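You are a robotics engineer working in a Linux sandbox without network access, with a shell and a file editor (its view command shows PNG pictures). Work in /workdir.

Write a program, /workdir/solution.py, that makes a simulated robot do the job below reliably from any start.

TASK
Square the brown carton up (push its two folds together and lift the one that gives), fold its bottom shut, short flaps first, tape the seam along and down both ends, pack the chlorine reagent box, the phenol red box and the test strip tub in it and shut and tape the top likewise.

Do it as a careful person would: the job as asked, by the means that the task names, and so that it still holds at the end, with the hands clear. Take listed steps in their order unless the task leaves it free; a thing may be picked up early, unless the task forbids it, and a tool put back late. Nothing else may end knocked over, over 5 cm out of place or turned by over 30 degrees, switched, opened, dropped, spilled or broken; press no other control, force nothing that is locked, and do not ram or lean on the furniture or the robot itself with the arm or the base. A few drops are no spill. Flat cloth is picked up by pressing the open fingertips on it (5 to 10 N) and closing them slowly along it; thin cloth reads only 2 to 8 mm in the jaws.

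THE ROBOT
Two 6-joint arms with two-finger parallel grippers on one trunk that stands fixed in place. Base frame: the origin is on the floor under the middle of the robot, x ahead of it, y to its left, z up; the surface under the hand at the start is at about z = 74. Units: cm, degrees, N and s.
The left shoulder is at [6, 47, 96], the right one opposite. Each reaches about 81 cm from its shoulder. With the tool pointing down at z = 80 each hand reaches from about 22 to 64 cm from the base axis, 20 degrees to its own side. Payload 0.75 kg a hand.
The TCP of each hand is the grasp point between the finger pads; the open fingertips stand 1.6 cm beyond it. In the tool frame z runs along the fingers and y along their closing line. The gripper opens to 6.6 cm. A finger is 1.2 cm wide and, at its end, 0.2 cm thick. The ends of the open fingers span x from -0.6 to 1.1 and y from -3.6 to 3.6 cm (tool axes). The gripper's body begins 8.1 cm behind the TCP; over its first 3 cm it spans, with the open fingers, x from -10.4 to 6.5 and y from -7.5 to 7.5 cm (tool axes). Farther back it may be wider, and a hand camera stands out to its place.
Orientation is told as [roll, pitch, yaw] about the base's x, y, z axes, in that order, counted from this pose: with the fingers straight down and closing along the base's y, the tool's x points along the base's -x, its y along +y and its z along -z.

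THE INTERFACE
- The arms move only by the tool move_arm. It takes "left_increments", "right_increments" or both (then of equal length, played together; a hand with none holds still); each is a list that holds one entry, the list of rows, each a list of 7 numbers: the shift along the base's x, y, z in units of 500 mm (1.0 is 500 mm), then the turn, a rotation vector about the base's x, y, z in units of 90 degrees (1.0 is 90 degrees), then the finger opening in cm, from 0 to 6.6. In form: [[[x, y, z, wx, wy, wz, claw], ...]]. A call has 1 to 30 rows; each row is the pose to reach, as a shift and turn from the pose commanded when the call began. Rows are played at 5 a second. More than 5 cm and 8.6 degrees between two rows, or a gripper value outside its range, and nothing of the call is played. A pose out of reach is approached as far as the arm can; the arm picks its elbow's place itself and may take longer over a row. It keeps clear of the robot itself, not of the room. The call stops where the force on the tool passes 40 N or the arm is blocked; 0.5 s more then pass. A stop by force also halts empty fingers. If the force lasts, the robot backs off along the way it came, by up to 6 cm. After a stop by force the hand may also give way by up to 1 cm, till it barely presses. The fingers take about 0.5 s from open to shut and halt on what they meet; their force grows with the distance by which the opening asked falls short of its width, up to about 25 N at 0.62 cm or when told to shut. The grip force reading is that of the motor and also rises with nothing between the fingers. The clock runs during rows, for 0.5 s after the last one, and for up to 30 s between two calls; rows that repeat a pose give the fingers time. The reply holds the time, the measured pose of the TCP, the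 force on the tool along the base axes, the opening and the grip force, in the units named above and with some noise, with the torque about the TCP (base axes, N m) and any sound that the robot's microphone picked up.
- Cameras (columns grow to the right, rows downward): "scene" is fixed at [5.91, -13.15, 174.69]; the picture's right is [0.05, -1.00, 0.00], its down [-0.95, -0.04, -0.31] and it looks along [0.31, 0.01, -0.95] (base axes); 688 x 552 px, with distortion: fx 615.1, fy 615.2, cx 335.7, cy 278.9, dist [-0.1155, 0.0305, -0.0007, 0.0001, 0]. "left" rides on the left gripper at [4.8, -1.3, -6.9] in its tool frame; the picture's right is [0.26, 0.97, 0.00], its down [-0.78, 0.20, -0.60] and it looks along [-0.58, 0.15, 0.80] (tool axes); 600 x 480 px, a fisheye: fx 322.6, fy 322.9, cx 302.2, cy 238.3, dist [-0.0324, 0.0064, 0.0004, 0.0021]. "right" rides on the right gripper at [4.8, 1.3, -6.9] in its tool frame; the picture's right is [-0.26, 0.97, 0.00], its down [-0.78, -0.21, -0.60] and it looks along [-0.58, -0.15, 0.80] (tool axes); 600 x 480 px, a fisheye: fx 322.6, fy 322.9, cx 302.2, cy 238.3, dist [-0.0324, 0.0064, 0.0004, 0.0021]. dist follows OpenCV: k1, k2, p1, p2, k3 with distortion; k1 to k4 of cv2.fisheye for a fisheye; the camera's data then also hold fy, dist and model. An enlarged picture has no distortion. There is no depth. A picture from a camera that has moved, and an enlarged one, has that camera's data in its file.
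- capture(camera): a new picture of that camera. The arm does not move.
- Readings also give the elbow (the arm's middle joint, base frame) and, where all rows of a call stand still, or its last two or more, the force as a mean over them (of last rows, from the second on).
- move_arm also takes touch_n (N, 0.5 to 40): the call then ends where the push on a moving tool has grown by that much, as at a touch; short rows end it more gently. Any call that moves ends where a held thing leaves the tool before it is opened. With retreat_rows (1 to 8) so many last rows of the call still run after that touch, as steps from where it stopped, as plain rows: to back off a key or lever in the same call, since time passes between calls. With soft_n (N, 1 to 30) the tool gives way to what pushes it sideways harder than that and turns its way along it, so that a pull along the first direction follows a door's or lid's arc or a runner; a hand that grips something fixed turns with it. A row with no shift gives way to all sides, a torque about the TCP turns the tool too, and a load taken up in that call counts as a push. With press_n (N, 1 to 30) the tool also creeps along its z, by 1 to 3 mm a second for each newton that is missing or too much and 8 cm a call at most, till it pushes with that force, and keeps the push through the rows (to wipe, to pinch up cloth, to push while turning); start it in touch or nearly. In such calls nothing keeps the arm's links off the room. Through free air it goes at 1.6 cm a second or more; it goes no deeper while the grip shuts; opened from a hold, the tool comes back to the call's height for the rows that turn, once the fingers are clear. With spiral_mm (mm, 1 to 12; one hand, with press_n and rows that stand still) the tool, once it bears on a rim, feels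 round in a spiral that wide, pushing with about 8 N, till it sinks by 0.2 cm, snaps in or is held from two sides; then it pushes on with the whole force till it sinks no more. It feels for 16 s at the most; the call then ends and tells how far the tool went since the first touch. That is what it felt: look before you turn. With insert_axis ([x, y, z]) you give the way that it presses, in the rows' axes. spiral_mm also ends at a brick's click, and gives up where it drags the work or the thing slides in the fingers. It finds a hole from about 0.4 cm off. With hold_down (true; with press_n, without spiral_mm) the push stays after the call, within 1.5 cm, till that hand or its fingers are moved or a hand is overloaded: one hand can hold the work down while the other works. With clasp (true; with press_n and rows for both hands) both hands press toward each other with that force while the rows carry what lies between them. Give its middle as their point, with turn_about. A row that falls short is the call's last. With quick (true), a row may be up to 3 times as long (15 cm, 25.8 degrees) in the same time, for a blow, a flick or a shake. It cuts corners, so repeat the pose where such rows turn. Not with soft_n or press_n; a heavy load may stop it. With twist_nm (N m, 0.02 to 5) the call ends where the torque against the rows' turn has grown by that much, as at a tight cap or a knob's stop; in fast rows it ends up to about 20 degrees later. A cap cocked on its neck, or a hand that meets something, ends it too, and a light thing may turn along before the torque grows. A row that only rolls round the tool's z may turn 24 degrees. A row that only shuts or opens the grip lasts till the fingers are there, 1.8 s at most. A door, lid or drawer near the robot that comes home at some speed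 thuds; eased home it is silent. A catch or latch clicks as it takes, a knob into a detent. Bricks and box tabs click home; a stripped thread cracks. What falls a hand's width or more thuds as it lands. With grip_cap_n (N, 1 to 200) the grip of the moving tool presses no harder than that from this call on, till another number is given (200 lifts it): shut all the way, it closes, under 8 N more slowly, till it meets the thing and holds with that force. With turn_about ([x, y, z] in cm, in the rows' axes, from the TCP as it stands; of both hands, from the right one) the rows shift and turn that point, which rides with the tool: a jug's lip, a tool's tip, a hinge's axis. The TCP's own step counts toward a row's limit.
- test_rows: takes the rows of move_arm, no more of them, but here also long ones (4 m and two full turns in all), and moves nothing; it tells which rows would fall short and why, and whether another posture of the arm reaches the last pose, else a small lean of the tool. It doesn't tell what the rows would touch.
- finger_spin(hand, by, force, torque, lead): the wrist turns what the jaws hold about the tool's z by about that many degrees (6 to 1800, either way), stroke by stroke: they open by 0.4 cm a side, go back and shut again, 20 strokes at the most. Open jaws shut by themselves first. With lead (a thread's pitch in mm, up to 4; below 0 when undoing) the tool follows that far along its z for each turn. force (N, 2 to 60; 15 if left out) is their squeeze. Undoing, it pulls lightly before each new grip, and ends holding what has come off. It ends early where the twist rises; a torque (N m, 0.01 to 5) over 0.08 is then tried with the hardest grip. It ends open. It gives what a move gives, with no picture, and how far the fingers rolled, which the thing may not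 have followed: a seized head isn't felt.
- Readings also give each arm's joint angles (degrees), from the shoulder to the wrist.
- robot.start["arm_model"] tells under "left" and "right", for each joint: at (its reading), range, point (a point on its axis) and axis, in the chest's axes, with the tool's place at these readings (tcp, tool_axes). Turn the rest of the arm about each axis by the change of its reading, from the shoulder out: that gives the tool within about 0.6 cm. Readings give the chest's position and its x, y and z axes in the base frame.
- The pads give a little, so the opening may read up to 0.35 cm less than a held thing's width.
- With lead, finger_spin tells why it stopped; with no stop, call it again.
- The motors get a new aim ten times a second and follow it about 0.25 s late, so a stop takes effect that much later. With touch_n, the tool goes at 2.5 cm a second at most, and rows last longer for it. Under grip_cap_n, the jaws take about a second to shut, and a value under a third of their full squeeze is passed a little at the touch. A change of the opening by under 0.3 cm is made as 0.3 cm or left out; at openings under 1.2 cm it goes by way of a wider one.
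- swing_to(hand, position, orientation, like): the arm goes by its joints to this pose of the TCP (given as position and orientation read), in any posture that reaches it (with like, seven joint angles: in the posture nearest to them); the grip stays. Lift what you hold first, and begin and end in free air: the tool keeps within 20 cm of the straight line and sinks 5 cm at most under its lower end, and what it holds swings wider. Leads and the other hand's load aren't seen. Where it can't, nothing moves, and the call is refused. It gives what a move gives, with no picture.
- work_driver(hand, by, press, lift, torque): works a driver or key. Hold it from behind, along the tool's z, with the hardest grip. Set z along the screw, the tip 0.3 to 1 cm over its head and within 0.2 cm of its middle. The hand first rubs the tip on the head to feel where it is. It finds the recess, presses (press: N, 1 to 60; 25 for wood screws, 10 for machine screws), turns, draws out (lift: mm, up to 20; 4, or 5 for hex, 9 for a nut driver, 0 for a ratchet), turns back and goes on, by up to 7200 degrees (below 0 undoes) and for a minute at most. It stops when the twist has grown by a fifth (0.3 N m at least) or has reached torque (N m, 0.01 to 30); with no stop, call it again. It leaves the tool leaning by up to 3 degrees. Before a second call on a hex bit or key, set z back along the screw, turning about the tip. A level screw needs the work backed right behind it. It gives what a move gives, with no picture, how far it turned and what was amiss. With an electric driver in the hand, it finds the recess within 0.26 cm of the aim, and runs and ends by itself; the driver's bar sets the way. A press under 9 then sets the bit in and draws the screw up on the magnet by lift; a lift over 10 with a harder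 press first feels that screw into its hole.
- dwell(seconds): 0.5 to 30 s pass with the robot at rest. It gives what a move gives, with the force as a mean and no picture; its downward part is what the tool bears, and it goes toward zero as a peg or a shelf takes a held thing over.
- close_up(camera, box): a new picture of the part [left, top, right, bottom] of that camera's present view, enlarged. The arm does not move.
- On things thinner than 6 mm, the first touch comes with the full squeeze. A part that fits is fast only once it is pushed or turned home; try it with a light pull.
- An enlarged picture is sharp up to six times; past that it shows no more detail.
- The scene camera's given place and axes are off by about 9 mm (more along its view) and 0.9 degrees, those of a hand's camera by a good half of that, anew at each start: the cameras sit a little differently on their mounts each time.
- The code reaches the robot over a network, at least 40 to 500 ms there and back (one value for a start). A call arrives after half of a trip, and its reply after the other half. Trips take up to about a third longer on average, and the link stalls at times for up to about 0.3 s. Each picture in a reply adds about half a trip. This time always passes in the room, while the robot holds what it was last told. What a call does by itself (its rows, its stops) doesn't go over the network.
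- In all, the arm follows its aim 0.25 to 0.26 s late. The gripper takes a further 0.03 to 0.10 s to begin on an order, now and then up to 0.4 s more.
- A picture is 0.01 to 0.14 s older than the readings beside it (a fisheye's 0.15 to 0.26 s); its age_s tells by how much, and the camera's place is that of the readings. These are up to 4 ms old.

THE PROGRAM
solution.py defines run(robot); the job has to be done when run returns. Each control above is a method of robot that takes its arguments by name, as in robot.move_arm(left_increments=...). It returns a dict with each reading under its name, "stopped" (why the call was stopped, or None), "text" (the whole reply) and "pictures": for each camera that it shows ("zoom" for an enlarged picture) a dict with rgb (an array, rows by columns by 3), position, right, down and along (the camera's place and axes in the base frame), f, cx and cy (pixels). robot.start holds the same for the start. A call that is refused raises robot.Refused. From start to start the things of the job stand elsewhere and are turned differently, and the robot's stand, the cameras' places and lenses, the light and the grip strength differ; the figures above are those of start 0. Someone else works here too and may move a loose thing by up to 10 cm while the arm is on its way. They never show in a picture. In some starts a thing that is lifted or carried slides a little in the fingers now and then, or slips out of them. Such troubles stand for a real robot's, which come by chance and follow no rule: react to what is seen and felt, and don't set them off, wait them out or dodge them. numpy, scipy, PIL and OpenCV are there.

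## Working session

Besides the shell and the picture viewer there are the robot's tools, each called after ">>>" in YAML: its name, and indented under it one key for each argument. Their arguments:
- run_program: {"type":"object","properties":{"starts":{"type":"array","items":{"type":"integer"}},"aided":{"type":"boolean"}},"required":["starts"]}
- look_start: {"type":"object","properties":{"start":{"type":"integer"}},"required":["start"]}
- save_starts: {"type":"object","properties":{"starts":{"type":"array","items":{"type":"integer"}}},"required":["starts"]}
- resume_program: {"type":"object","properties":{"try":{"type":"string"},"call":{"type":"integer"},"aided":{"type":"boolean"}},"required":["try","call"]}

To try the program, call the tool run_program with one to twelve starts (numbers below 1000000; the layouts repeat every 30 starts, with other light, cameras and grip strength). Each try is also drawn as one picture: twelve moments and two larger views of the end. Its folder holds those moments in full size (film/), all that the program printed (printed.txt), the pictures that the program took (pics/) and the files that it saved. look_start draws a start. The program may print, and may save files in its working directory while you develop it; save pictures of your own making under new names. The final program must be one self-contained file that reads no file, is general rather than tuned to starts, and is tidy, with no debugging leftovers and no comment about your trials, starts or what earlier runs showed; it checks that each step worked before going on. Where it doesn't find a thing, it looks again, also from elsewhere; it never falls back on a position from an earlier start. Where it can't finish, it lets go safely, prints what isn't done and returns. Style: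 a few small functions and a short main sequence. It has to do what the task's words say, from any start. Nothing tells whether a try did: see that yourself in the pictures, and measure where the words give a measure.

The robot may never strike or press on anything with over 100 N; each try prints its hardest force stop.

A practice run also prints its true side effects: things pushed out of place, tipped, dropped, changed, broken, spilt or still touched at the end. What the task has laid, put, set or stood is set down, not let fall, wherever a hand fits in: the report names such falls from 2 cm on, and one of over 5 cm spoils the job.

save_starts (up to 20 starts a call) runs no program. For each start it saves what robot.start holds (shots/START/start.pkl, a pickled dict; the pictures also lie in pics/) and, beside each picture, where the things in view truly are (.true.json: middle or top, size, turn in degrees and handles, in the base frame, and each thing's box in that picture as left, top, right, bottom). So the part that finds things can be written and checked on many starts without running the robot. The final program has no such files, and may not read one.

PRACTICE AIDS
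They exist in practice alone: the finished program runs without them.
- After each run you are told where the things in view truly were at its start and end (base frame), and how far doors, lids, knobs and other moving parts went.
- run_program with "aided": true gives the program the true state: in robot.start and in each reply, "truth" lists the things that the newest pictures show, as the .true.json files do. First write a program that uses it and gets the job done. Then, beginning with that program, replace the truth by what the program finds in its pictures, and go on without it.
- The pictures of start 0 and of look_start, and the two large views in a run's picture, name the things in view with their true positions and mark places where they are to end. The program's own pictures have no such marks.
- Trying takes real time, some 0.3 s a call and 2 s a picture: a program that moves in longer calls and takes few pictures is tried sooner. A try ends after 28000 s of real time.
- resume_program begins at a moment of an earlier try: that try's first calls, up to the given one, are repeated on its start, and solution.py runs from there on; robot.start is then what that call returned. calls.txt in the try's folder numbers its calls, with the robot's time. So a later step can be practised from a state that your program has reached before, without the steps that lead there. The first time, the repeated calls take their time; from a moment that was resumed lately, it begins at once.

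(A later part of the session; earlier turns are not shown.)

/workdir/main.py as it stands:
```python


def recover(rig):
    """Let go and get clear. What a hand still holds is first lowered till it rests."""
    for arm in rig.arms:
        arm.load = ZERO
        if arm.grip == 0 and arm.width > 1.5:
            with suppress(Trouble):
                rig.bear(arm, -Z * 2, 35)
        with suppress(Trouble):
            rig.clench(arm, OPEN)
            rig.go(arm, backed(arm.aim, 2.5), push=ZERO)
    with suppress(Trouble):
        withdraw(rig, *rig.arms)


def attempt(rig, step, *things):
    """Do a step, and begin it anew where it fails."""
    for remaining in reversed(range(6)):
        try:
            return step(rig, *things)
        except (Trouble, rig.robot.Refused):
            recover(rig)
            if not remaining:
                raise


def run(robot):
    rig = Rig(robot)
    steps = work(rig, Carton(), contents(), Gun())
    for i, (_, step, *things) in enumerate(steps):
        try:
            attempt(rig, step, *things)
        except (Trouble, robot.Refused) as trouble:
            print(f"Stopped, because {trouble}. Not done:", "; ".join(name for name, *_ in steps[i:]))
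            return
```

View /workdir/v/m.jpg

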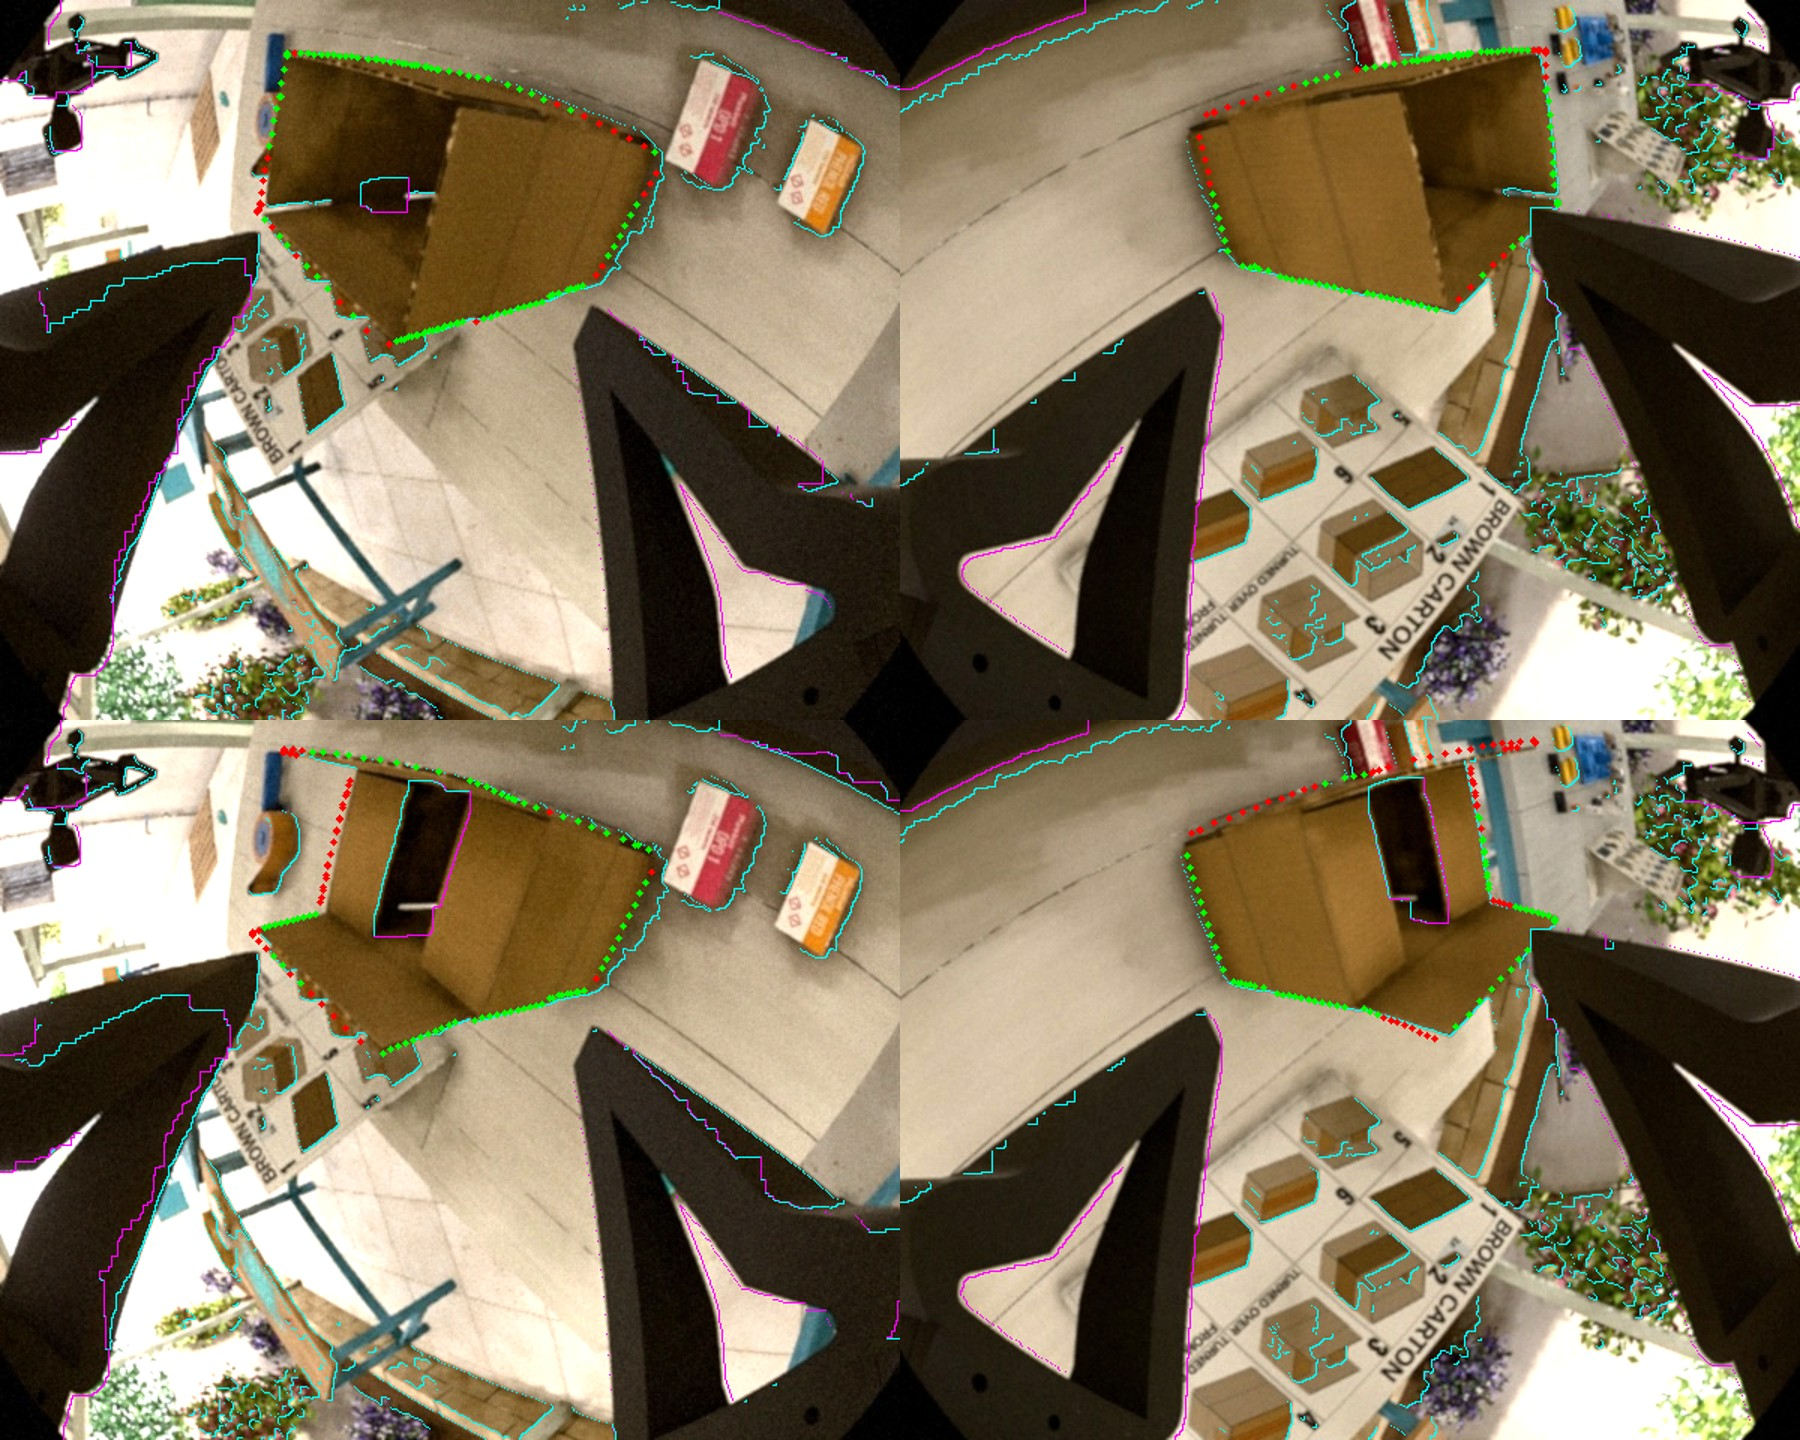

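```bash
cd /workdir && wc -l core.py see.py job.py main.py && cat core.py
```

```text
  332 core.py
  339 see.py
  817 job.py
   36 main.py
 1524 total
"""Square a carton up, shut and tape its bottom, pack three things, shut and tape its top.

Lengths are in cm, angles in degrees and forces in N. A pose is (position, axes) in the base frame.
"""
import re
from collections import namedtuple
from contextlib import contextmanager, suppress
from itertools import chain, islice, product, takewhile

import cv2
import numpy as np
from scipy.spatial.transform import Rotation

X, Y, Z = np.eye(3)
ZERO = np.zeros(3)
DOWN = np.diag([-1.0, 1.0, -1.0])
TABLE = 74.0
OPEN = 6.6


class Trouble(Exception):
    """A step did not work."""


# ---------------------------------------------------------------- geometry

def vec(*parts):
    return np.array(parts, float)


def norm(v):
    return np.linalg.norm(v, axis=-1)


def unit(v):
    return np.asarray(v, float) / norm(v)


def cos(angle):
    return np.cos(np.radians(angle))


def sin(angle):
    return np.sin(np.radians(angle))


def wrap(angle, period=360):
    return (angle + period / 2) % period - period / 2


def heading(v):
    return np.degrees(np.arctan2(v[1], v[0]))


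def turn(vector):
    return cv2.Rodrigues(np.radians(vector))[0]


def rot(axis, angle):
    return turn(axis * angle)


def rotvec(R):
    return Rotation.from_matrix(R).as_rotvec(degrees=True)


def point(pose, local):
    return pose[0] + np.asarray(local) @ pose[1].T


def within(pose, local, axes):
    """A pose that is given in the frame of another, in the base frame."""
    return point(pose, local), pose[1] @ axes


def raised(pose, height):
    return pose[0] + Z * height, pose[1]


def backed(pose, distance):
    return point(pose, -Z * distance), pose[1]


def on_table(x, y, yaw):
    return vec(x, y, TABLE), rot(Z, yaw)


def between(a, b, share):
    """The pose that lies this share of the way from a to b."""
    return a[0] + (b[0] - a[0]) * share, turn(rotvec(b[1] @ a[1].T) * share) @ a[1]


def gap(a, b):
    """The distance and the angle between two poses."""
    return norm(b[0] - a[0]), norm(rotvec(b[1] @ a[1].T))


# ---------------------------------------------------------------- arms

UPPER, FORE, HAND, CRANK = 30.58, 30.0, 19.97, 11.24
JOINT_RANGE = np.array([[-170, 170], [-100, 67], [26, 170], [-170, 170], [10, 122], [-170, 170]])
STIFFNESS = vec(90, 300, 235, 70, 180, 13)  # N m a radian
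FLANGE = np.array([[0.0, 0, 1], [0, 1, 0], [-1, 0, 0]])


class Arm:
    """One arm: its kinematics, its readings and the lag of its soft joints. Its poses are those of its tip."""

    def __init__(self, name, reply):
        self.name = name
        self.side = 1 if name == "left" else -1
        self.shoulder = vec(6, 47 * self.side, 96)
        self.errors = np.zeros(15)  # the camera's place and axes, the joints' zeros, the shoulder's place
        self.whites = []  # the table's colour in its camera's pictures
        self.grip = OPEN
        self.tip, self.push = ZERO, ZERO  # the point of the tool that does the work, and the force it is to exert
        self.load_at, self.load = ZERO, ZERO  # the same for a weight that is carried
        self.read(reply)
        self.rebase()

    def read(self, reply):
        R = Rotation.from_euler("xyz", reply[self.name + "_orientation"], degrees=True).as_matrix() @ DOWN
        self.q = self.inverse(vec(*reply[self.name + "_position"]), R)
        self.width = reply[self.name + "_grip_width"]

    def rebase(self):
        """Take the measured pose as the one wanted."""
        self.joints = self.turning_point = self.q
        self.lagging, self.trim, self.push = vec(0, -0.7, -0.1, 0, 0, 0), np.zeros(6), ZERO
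        self.command = self.forward(self.q - self.lag(self.q))

    def forward(self, q):
        R = rot(Z, -self.side * q[0]) @ rot(Y, q[1])
        wrist = self.shoulder + R @ vec(sin(CRANK), 0, cos(CRANK)) * UPPER
        R = R @ rot(Y, q[2] - 90)
        wrist = wrist + R[:, 0] * FORE
        R = R @ rot(X, -self.side * q[3]) @ rot(Y, q[4]) @ rot(X, -self.side * q[5]) @ FLANGE
        return wrist + R[:, 2] * HAND, R

    def inverse(self, p, R):
        """The joints for a pose of the TCP, with the elbow up and the wrist bent forward."""
        d = p - R[:, 2] * HAND - self.shoulder
        reach, span = norm(d[:2]), norm(d)
        bend = np.arccos(np.clip((UPPER ** 2 + span ** 2 - FORE ** 2) / (2 * UPPER * span), -1, 1))
        upper = heading((reach, d[2])) + np.degrees(bend)
        fore = heading((reach - UPPER * cos(upper), d[2] - UPPER * sin(upper)))
        wrist = (rot(Z, heading(d)) @ rot(Y, -fore)).T @ R @ FLANGE.T
        a, b, c = Rotation.from_matrix(wrist).as_euler("XYX", degrees=True)
        s = -self.side
        return vec(s * heading(d), 90 - CRANK - upper, CRANK + upper - fore, s * a, b, s * c)

    def pose_at(self, q, tip=ZERO):
        """Where this point of the tool truly is at these readings."""
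        p, R = self.forward(q + self.errors[6:12])
        return p + self.errors[12:] + R @ tip, R

    def solve(self, pose):
        return self.inverse(point(pose, -self.tip) - self.errors[12:], pose[1]) - self.errors[6:12]

    def reaches(self, *poses):
        return all(((q > JOINT_RANGE[:, 0]) & (q < JOINT_RANGE[:, 1])).all() for q in map(self.solve, poses))

    @property
    def pose(self):
        return self.pose_at(self.q, self.tip)

    @property
    def aim(self):
        return self.pose_at(self.joints, self.tip)

    @property
    def error(self):
        return self.pose[0] - self.aim[0]

    def lag(self, q):
        """How far the joints rest from their command, through gravity and friction."""
        elbow = cos(q[1] + q[2] - 90)
        shoulder = elbow + 1.58 * sin(q[1] + CRANK)
        sag = vec(0, 0.53 * shoulder, 0.38 * elbow, 0, 0, 0)
        friction = vec(0.12, 0.39 * shoulder + 0.09, 0.36 * elbow + 0.1, 0.14, 0.14, 0.14)
        return sag + friction * self.lagging

    def give(self, q, force, at):
        """How far the command must lead the joints for this point of the tool to exert a force."""
        if not force.any():
            return 0
        points = np.array([self.pose_at(q + step, at)[0] for step in np.eye(7, 6, -1) * 0.1])
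        return np.degrees((points[1:] - points[0]) @ force / 100 / np.radians(0.1) / STIFFNESS)

    def lead(self, q):
        """Set the command that brings the joints to these readings, coming from the last ones."""
        moved = np.abs(q - self.turning_point) > 0.06
        self.lagging = np.where(moved, np.sign(self.turning_point - q), self.lagging)
        self.turning_point = np.where(moved, q, self.turning_point)
        self.trim = self.trim * np.exp(-np.abs(q - self.joints) / 15)
        self.joints = q
        strain = self.give(q, self.push, self.tip) + self.give(q, self.load, self.load_at)
        self.command = self.forward(q - self.lag(q) + self.trim + strain)

    def correct(self):
        """Make the next command take up what the joints still lack."""
        lack = self.joints - self.q
        off = np.abs(lack) > 0.08
        same_way = np.sign(lack) == -self.lagging
        self.trim = np.clip(self.trim + np.where(off, np.where(same_way, lack, 0.4 * lack), 0), -2, 2)
        self.lagging = np.where(off, -np.sign(lack), self.lagging)

    def resync(self):
        """After a long move in free air, put what is amiss down to the reckoning of the command."""
        (p, R), (wanted, axes) = self.forward(self.q), self.forward(self.joints)
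        self.command = self.command[0] + p - wanted, R @ axes.T @ self.command[1]


class Rig:
    """The robot: both arms and their cameras."""

    def __init__(self, robot):
        self.robot = robot
        self.left, self.right = self.arms = Arm("left", robot.start), Arm("right", robot.start)
        self.sounds = []

    @property
    def free(self):
        return [arm for arm in self.arms if not arm.load.any()]

    def take(self, reply):
        for arm in self.arms:
            arm.read(reply)
        for line in reply["text"].splitlines():
            self.sounds += re.findall("rip|snap", line) if line.startswith("heard") else []
        hindrance = "a pose is out of reach" if "hand out of reach" in reply["text"] else reply["stopped"]
        if hindrance and "left the tool" not in hindrance:
            for arm in self.arms:
                arm.rebase()
            raise Trouble(hindrance)

    def send(self, arms, commands, **options):
        """Go on from the first of these commands through the others. Something sliding off a finger is no hindrance."""
        steps = commands[:1]
        for command in commands[1:]:
            legs = list(zip(steps[-1], command))
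            parts = int(np.max([gap(*leg) for leg in legs] / vec(4.7, 8.2))) + 1
            steps += [[between(*leg, (k + 1) / parts) for leg in legs] for k in range(parts)]
        while steps[1:]:
            call = {}
            for arm, ((p, R), *poses) in zip(arms, zip(*steps[:31])):
                rows = [[*(to - p) / 50, *rotvec(axes @ R.T) / 90, arm.grip] for to, axes in poses]
                call[arm.name + "_increments"] = [np.array(rows).tolist()]
            reply = self.robot.move_arm(**call, **options)
            self.take(reply)
            if reply["stopped"]:
                row = re.search(r"row (\d+)", reply["stopped"])
                rest = steps[int(row[1]) if row else len(rows):]
                return self.send(arms, [[arm.forward(arm.q) for arm in arms], *rest], **options)
            steps = steps[30:]

    def play(self, tracks, hold=0, push=None, **options):
        """Play rows of joint readings for one or both arms, while their pushes change evenly."""
        n = max(len(rows) for rows in tracks.values())
        pushes = {arm: np.linspace(arm.push, (push or {}).get(arm, arm.push), n + 1)[1:] for arm in tracks}
        commands = [[arm.command for arm in tracks]]
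        for i in range(n):
            for arm, rows in tracks.items():
                arm.push = pushes[arm][i]
                arm.lead(rows[i])
            commands.append([arm.command for arm in tracks])
        self.send(list(tracks), commands + commands[-1:] * hold, **options)

    def move(self, routes, speed=3.0, push=None, **options):
        """Lead the tips together, straight from pose to pose of their routes, by so many cm a row."""
        change = max([norm(force - arm.push) for arm, force in (push or {}).items()], default=0)
        stations = list(zip(*([arm.aim, *route] for arm, route in routes.items())))
        tracks = {arm: [] for arm in routes}
        for starts, ends in zip(stations, stations[1:]):
            distance, angle = np.max([gap(a, b) for a, b in zip(starts, ends)], axis=0)
            n = int(np.ceil(max(0.5, distance / speed, angle / min(6, 4 * speed), change / 2.5 / len(stations[1:]))))
            for arm, a, b in zip(routes, starts, ends):
                tracks[arm] += [arm.solve(between(a, b, (i + 1) / n)) for i in range(n)]
        self.play(tracks, push=push, **options)

    def go(self, arm, *route, push=None, **options):
        self.move({arm: route or [arm.aim]}, push=None if push is None else {arm: push}, **options)

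    def both(self, pose, stations, **options):
        """Move both arms through the poses that pose(arm, *station) gives."""
        self.move({arm: [pose(arm, *station) for station in stations] for arm in self.arms}, **options)

    def shift(self, arm, *steps, **options):
        self.go(arm, *[(arm.aim[0] + step, arm.aim[1]) for step in np.cumsum(steps, axis=0)], **options)

    def swing(self, goals, speed=4.0, hold=1):
        """Take the arms to these poses by turning their joints evenly."""
        ways = {arm: np.linspace(arm.joints, arm.solve(goal), 11) for arm, goal in goals.items()}
        steps = [gap(arm.forward(a), arm.forward(b)) for arm, way in ways.items() for a, b in zip(way, way[1:])]
        n = int(np.ceil(10 * max(0.05, np.max(steps / vec(speed, 1.8 * speed)))))
        self.play({arm: np.linspace(way[0], way[-1], n + 1)[1:] for arm, way in ways.items()}, hold)

    def settle(self, *arms):
        """In free air, bring the measured poses to the wanted ones."""
        for _ in range(3):
            off = [arm for arm in arms if norm(arm.error) > 0.12]
            if not off:
                return
            for arm in off:
                arm.correct()
            self.move({arm: [arm.aim] for arm in off}, hold=1)

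    def bear(self, arm, force, most):
        """Advance the tip along a force till it exerts it."""
        way, start = unit(force), arm.aim[0]
        while (arm.aim[0] - start) @ way < most:
            before = arm.pose[0]
            self.shift(arm, way * max(arm.error @ way + 0.35, 0.15), push=force, hold=2)
            lack = -arm.error @ way
            if lack > (0.25 if (arm.pose[0] - before) @ way < 0.1 else 0.7):
                return self.shift(arm, -way * lack)
        raise Trouble(f"the {arm.name} hand met nothing")

    def clench(self, arm, opening, force=200):
        arm.grip = opening
        self.go(arm, hold=5, grip_cap_n=force)

    def wait(self, seconds):
        self.take(self.robot.dwell(seconds=seconds))

    def listen(self):
        """What the tape was heard to do since the last time: it rips off the roll, and snaps where a strip ends."""
        sounds, self.sounds = self.sounds, []
        return sounds

    def look(self, *arms):
        return [View(self.robot.capture(camera=arm.name)["pictures"][arm.name], arm) for arm in arms]
```

```bash
cd /workdir && cat see.py
```

```text
# ---------------------------------------------------------------- pictures

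CARD, MAGENTA, ORANGE, TEAL, BLUE = (37, 0.075), (-12, 0.06), (33, 0.07), (185, 0.09), (-144, 0.09)  # hue, strength
CORNERS = np.array(list(product((0, 1), repeat=3)), float)
EDGES = np.array([[i, j] for i in range(8) for j in range(i) if np.abs(CORNERS[i] - CORNERS[j]).sum() == 1])
GRID = np.stack(np.meshgrid(np.arange(14, 72, 0.5), np.arange(-85, 50, 0.5), TABLE), -1)[:, :, 0]
MOST_BENT = 100  # no fold of the carton rests at a greater angle
SLIVER = 3.5  # stripes of a silhouette that are narrower than so many pixels do not show

# shape(x) gives a thing's blocks for x = (x, y, yaw, ...); the last `blanks` of them hide its tints.
Model = namedtuple("Model", "shape tints blanks")


def sample(image, pixels):
    """The image's values at an array of pixels (rows x columns x 2)."""
    pixels = pixels.astype(np.float32)
    return cv2.remap(image, pixels[..., 0], pixels[..., 1], cv2.INTER_LINEAR, borderMode=cv2.BORDER_CONSTANT)


def edge_points(blocks):
    ends = blocks[:, EDGES]
    return ends[:, :, :1] + (ends[:, :, 1:] - ends[:, :, :1]) * np.linspace(0, 1, 13)[:, None]


def silhouette(model, pixels, size):
    mask = np.zeros(size, np.uint8)
    for i, one in enumerate(pixels):
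        hull = cv2.convexHull((np.clip(one.reshape(-1, 2), -3000, 3000) * 16).astype(np.int32))
        cv2.fillConvexPoly(mask, hull, 255 * (i < len(pixels) - model.blanks), shift=4)
    return mask


class View:
    """A picture of a hand's camera, and where that sat."""

    def __init__(self, picture, arm):
        self.lens, self.arm, self.q = picture, arm, arm.q
        p, R = arm.forward(self.q)
        self.at = R.T @ (picture["position"] - p)
        self.axes = R.T @ np.column_stack([picture["right"], picture["down"], picture["along"]])
        self.colours = self.balanced(cv2.GaussianBlur(picture["rgb"].astype(np.float32), (0, 0), 0.8))
        self.chroma = self.colours / (self.colours.sum(-1, keepdims=True) + 0.2) @ np.column_stack(
            [unit([2, -1, -1]), unit([0, 1, -1])]).astype(np.float32)
        dark = (self.colours.max(-1) < np.clip(0.5 - 3 * norm(self.chroma), 0.21, 0.33)).astype(np.uint8)
        self.hidden = cv2.dilate(cv2.erode(dark, np.ones((9, 9))), np.ones((15, 15))) > 0
        self.scores = {}

    @property
    def pose(self):
        errors = self.arm.errors
        return within(self.arm.pose_at(self.q), self.at + errors[:3], turn(errors[3:6]) @ self.axes)

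    def project(self, points):
        (p, R), lens, k = self.pose, self.lens, self.lens["dist"]
        x, y, z = np.moveaxis((points - p) @ R, -1, 0)
        r = np.hypot(x, y) + 1e-9
        t = np.minimum(np.arctan2(r, z), 1.5)
        t = t * (1 + k[0] * t ** 2 + k[1] * t ** 4 + k[2] * t ** 6 + k[3] * t ** 8)
        return np.stack([lens["f"] * x / r * t + lens["cx"], lens["fy"] * y / r * t + lens["cy"]], -1)

    def shows(self, pixels):
        return ((pixels >= 3) & (pixels < vec(*self.lens["rgb"].shape[1::-1]) - 4)).all(-1)

    def balanced(self, rgb):
        """Colours as shares of those of the bare table."""
        pixels = self.project(GRID[40:226, 14:88])
        seen = sample(rgb, pixels)[self.shows(pixels)]
        if len(seen) < 20:
            seen = rgb.reshape(-1, 3)
        self.arm.whites.append(np.median(seen[seen.min(1) >= 0.6 * np.percentile(seen.min(1), 90)], axis=0))
        return rgb / np.median(self.arm.whites[:15], axis=0).astype(np.float32)

    def score(self, tints):
        """Above 0 where the picture has one of these tints, and not a number on the dark robot."""
        if tints not in self.scores:
            parts = [(self.chroma @ vec(cos(hue), sin(hue)) - strength, self.chroma @ vec(-sin(hue), cos(hue)))
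                     for hue, strength in tints]
            score = np.max([along - 2 * np.maximum(np.abs(across) - 0.03, 0) for along, across in parts], axis=0)
            score = cv2.morphologyEx(score.astype(np.float32), cv2.MORPH_CLOSE, np.ones((3, 3)))
            self.scores[tints] = np.where(self.hidden, np.nan, score).astype(np.float32)
        return self.scores[tints]

    def ignore(self, thing):
        """Treat the part of the picture that a thing takes up as hidden."""
        mask = silhouette(thing.model, self.project(edge_points(thing.model.shape(thing.x))), self.hidden.shape)
        self.hidden, self.scores = self.hidden | (cv2.dilate(mask, np.ones((13, 13))) > 0), {}

    def agreement(self, model, points):
        """The tinted area in a silhouette, less the rest of it and what is tinted around it, in square cm."""
        pixels = self.project(points)
        scale = self.lens["f"] / norm(points.mean((0, 1, 2)) - self.pose[0])
        margin = int(scale) + 1
        low = np.maximum(pixels.min((0, 1, 2)).astype(int) - margin, 0)
        high = np.maximum(pixels.max((0, 1, 2)).astype(int) + margin, 0)
        tinted = np.sign(self.score(model.tints)[low[1]:high[1], low[0]:high[0]])
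        if not tinted.size:
            return 0
        mask = silhouette(model, pixels - low, tinted.shape)
        around = cv2.dilate(mask, np.ones((2 * margin, 2 * margin))) > mask
        return (np.nansum(tinted[mask > 0]) - np.sum(tinted[around] > 0)) / scale ** 2

    def match(self, model, points, reach):
        """Of the outline's points: index, normal, way along it to the tint's border, and weight."""
        pixels = self.project(points)
        mask, along = silhouette(model, pixels, self.hidden.shape), np.gradient(pixels, axis=2)
        along[:, :, [0, -1]] = 0
        along, pixels = along.reshape(-1, 2), pixels.reshape(-1, 2)
        normals = along[:, ::-1] * (1, -1) / (norm(along)[:, None] + 1e-9)
        slack = np.hypot(0.7, 30 / norm(points - self.pose[0]).reshape(-1, 1))  # pixels a step: more from near
        sides, wide = (sample(mask, pixels[:, None] + way[:, None] * vec(-1, 1)[:, None]) / 255 @ (1, -1)
                       for way in (normals * 1.5, normals * slack * SLIVER))
        normals *= np.sign(sides)[:, None]
        steps = np.arange(-reach - 2.5, reach + 3)
        lines = pixels[:, None] + (normals * slack)[:, None] * steps[:, None]
        profile = np.where(self.shows(lines), sample(self.score(model.tints), lines), np.nan)
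        seen = (sides * wide > 0.75) & np.isfinite(profile[:, reach + 1:reach + 5]).all(1)
        profile, steps = np.clip(profile[seen], -0.12, 0.15), steps[2:-3] + 0.5
        drop = np.nan_to_num(profile[:, :-3] - profile[:, 3:])
        before, here, after = drop[:, :-2], drop[:, 1:-1], drop[:, 2:]
        border = (here > np.maximum(before, after)) & (here > 0.04) & (profile[:, :-5] > 0)
        ways = np.where(border, steps + (after - before) / np.maximum(4 * here - 2 * (before + after), 1e-6), 1e3)
        way = ways[np.arange(len(ways)), (border * here / (1 + (steps / reach) ** 2)).argmax(1)]
        return np.flatnonzero(seen), (normals / slack)[seen], way, np.minimum(norm(along / slack)[seen] / 5, 1)


def fit(views, model, guess, spread, reaches=(12, 8, 5, 3, 3)):
    """The x near the guess whose outline suits the views best, and the share of it that they bear out."""
    x = np.array(guess, float)
    if not views:
        return x, 0
    for reach in reaches:
        points = edge_points(model.shape(x))
        matches = [view.match(model, points, reach) for view in views]

        def outline(x):
            points = edge_points(model.shape(x)).reshape(-1, 3)
            return np.concatenate([(view.project(points[index]) * normals).sum(1)
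                                   for view, (index, normals, *_) in zip(views, matches)])

        here = outline(x)
        slopes = np.column_stack([(outline(x + step) - here) * 100 for step in np.diag(spread) / 100])
        ways, worth = (np.concatenate([match[k] for match in matches]) for k in (2, 3))
        step = np.zeros(len(x))
        for _ in range(6):
            weighted = slopes.T * worth / (1 + ((slopes @ step - ways) / (reach / 3)) ** 2) ** 2 / reach ** 2 * 4
            step = np.linalg.solve(weighted @ slopes + np.eye(len(x)), weighted @ ways - (x - guess) / spread)
        x = x + step * spread
    return x, worth @ (np.abs(ways) < 2.5) / (worth.sum() + 5)


def climb(views, model, x, steps):
    """Go by ever finer steps to the best agreement. Gives it and its x."""
    def agreement(x):
        points = edge_points(model.shape(x))[:, :, ::4]
        return sum(view.agreement(model, points) for view in views)

    best, moves = agreement(x), np.diag(steps)
    for scale in (1, 0.5, 0.25):
        for _ in range(10):
            last = best
            for move in np.vstack([moves, -moves]) * scale:
                value = agreement(x + move)
                if value > best and ((x + move)[3:] < MOST_BENT).all():
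                    x, best = x + move, value
            if best == last:
                break
    return best, x


def patches(view, tints, height, area):
    """The middles of the tinted patches at this height over the table that have about this area."""
    pixels = view.project(GRID + Z * height)
    tinted = (sample(view.score(tints), pixels) > 0) & view.shows(pixels)
    _, _, stats, middles = cv2.connectedComponentsWithStats(tinted.astype(np.uint8))
    sizes = stats[1:, cv2.CC_STAT_AREA] / 4 / area
    return [GRID[0, 0, :2] + middles[1 + i] / 2 for i in np.argsort(np.abs(np.log(sizes)))[:6] if 0.25 < sizes[i] < 5]


# ---------------------------------------------------------------- shapes

LENGTH, WIDTH, FLAP, CARD_THICKNESS = 22.35, 15.35, 7.5, 0.35  # of the carton, between the middles of its walls


def block(origin, a, b, c):
    """The corners of a block, from one of them and its three edges."""
    return origin + CORNERS @ np.array([a, b, c])


def box(low, high):
    return block(vec(*low), *np.diag(vec(*high) - low))


def drum(x, y, radius, low, high):
    """An upright cylinder, as blocks that cross."""
    bar = box((-radius, -radius * 0.2, low), (radius, radius * 0.2, high))
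    return [point((vec(x, y, 0), rot(Z, angle)), bar) for angle in np.arange(0, 180, 22.5)]


def rigid(blocks, *tints, blanks=0):
    return Model(lambda x: point(on_table(*x[:3]), blocks), tints, blanks)


def lying_shape(x):
    """The carton on its front wall, its bottom towards -x and its end walls raised by the angle x[3]."""
    rise = vec(0, -cos(x[3]), abs(sin(x[3]))) * 15.17
    left, right = vec(0, 11.13, 0.175), vec(0, -10.95 - rise[2] / 75, 0.175)
    lift, blocks = Z * CARD_THICKNESS * cos(x[3]), []
    for start, way, hinge in ((left, right - left, 5.1), (left + lift, rise, 4.75),
                              (left + lift + rise, right - left, 5.1), (right, rise, 4.75)):
        across, inset = np.cross(unit(way), X) * CARD_THICKNESS, unit(way) * 0.4
        blocks.append(block(start - across / 2 - X * 5.05, X * 10.1, way, across))
        blocks += [block(start - across / 2 + end * hinge + inset, end * (FLAP + 0.05), way - 2 * inset, across)
                   for end in (X, -X)]
    return point(on_table(*x[:3]), blocks)


def standing(hinge):
    """The carton upright, its seam along y; x[3:] are the angles of its corners, short flaps and long flaps."""
    def shape(x):
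        blocks = [box((-7.75, -11.25, hinge - 10.1), (7.75, 11.25, hinge)), box((-7.8, -10.7, 0), (7.8, 10.7, hinge)),
                  box((-7.2, -11.3, 0.4), (7.2, 11.3, hinge))]
        for out, angle in zip((Y, -Y, X, -X), x[4:]):
            short, along = abs(out[1]), np.cross(Z, out)
            half, span = (LENGTH / 2, WIDTH / 2 - 0.4) if short else (WIDTH / 2, LENGTH / 2 - 0.4)
            way, across = Z * cos(angle) - out * sin(angle), (out * cos(angle) + Z * sin(angle)) * CARD_THICKNESS
            start = out * half + Z * (hinge - 0.4 * short) - along * span - across / 2
            blocks.append(block(start, way * FLAP, along * 2 * span, across))
        return point(on_table(*x[:3]), blocks @ np.array([(sin(x[3]), -cos(x[3]), 0), Y, Z]))
    return Model(shape, (CARD,), 0)


def packet(length, width, height, tint):
    """A box whose top is white but for a stripe."""
    return rigid([box((-length / 2, -width / 2, 0), (length / 2, width / 2, height)),
                  box((-length / 2, -width / 2, height), (length / 2, 0.08 * width, height))], tint, blanks=1)


class Thing:
    """Something on the table: x is where it was last seen, and spread how far off that may be."""

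    proof, doubt = 0.48, 0.8  # the share of its outline that the pictures must bear out, and that ends the search
    bounds = (14, -85), (72, 50)  # of the part of the table where it may be

    def __init__(self, name, model, middle, area, yaws, angles=()):
        self.name, self.model, self.middle, self.area, self.yaws = name, model, vec(*middle), area, yaws
        self.x, self.spread = vec(0, 0, 0, *angles), vec(1.5, 1.5, 8, *[12] * len(angles))

    @property
    def pose(self):
        return on_table(*self.x[:3])

    def at(self, local, axes):
        return within(self.pose, local, axes)

    def clears(self, place, room):
        """Whether it keeps out of the rectangle that reaches so far to either side of a place."""
        outline = self.model.shape(self.x)[..., :2].reshape(-1, 2)
        return ((outline.min(0) > place + room) | (outline.max(0) < place - room)).any()

    def stayed(self, views):
        x, support = fit(views, self.model, self.x, np.r_[self.spread[:3], np.ones(len(self.x) - 3)])
        return support > 0.35 and norm(x[:2] - self.x[:2]) < 1.4

    def guesses(self, views, steps):
        """The poses all over the table that agree best with the views, the best first."""
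        places = [place for view in views for place in patches(view, self.model.tints, self.middle[2], self.area)]
        places = [place for i, place in enumerate(places) if all(norm(place - other) > 2 for other in places[:i])
                  and (np.clip(place, *self.bounds) == place).all()]
        starts = [vec(*(place - (rot(Z, yaw) @ self.middle)[:2]), yaw, *self.x[3:])
                  for place, yaw in product(places, self.x[2] + vec(*self.yaws))]
        peaks = [climb(views, self.model, x, steps) for x in [self.x, *starts]]
        return [x for _, x in sorted(peaks, key=lambda peak: -peak[0])[:3]]

    def find(self, views, afresh=False):
        """Look for it where it was, then all over the table. Gives how far it has moved."""
        x, support = fit(views, self.model, self.x, self.spread)
        if afresh or support < self.doubt:
            fits = [fit(views, self.model, guess, self.spread) for guess in self.guesses(views, self.spread)]
            rival, better = max(fits, key=lambda result: result[1])
            if better > support + (0 if afresh else 0.1):
                x, support = rival, better
        if support < self.proof:
            raise Trouble(f"the {self.name} is not to be seen")
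        moved, self.x = norm(x[:2] - self.x[:2]), x
        return moved


class Carton(Thing):
    """The carton. While it lies, it has no hinge height."""

    def __init__(self):
        super().__init__("carton", Model(lying_shape, (CARD,), 0), (0, -7.5, 1), 900, (-30, 0, 30), [2])
        self.hinge, self.taped, self.passes, self.filled_before = None, False, 0, {}

    def stands(self, x, y, yaw, hinge):
        """Take it to stand here, with the hinges of its upright flaps at this height over the table."""
        super().__init__("carton", standing(hinge), (0, 0, hinge), 700, (-30, 0, 30), [88, 0, 0, 0, 0])
        self.x[:3], self.hinge, self.taped, self.passes = (x, y, yaw), hinge, False, 0

    def facing(self, local, axes):
        """A pose from the middle of its hinges' plane, with y towards its left wall."""
        return within(raised(on_table(*self.x[:2], wrap(self.x[2], 90)), self.hinge), local, axes)


class Item(Thing):
    """Something to pack. Without a length it is round."""

    proof, doubt, bounds, squeeze = 0.42, 0.6, ((18, -32), (64, 50)), 10

    def __init__(self, name, tint, width, height, length=None):
        self.round, self.width, self.height, self.length = not length, width, height, length or width
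        self.nape = min(height, 4)  # the height at which it is held for packing
        if self.round:
            self.proof = 0.35  # it may have toppled
            super().__init__(name, rigid(drum(0, 0, width / 2, 0, height), tint), (0, 0, height / 2), 28, [0])
        else:
            model = packet(length, width, height, tint)
            super().__init__(name, model, (0, 0.5, height - 0.5), 0.6 * length * width, range(0, 360, 30))

    def stowed(self):
        return min(norm(self.x[:2] - slot) for slot in SLOTS) < 2 and (self.round or abs(wrap(self.x[2], 180)) < 15)


def contents():
    return [Item("chlorine reagent box", MAGENTA, 4.8, 3.4, 9.5), Item("phenol red box", ORANGE, 4.4, 3.0, 7.5),
            Item("test strip tub", TEAL, 4.85, 4.5)]


class Gun(Thing):
    """The tape gun. It lies on its plate, its nose towards x."""

    width, squeeze = 2.2, 200
    home = None  # the pose that it has to be brought back to

    def __init__(self):
        handle, hub = box((-14.7, -2.75, 1.45), (-1.95, -0.75, 4.25)), drum(3.97, 0.9, 3.5, 5.35, 5.45)
        super().__init__("tape gun", rigid([handle, *hub], BLUE), (3.97, 0.9, 5.4), 40, range(-60, 61, 10))
```

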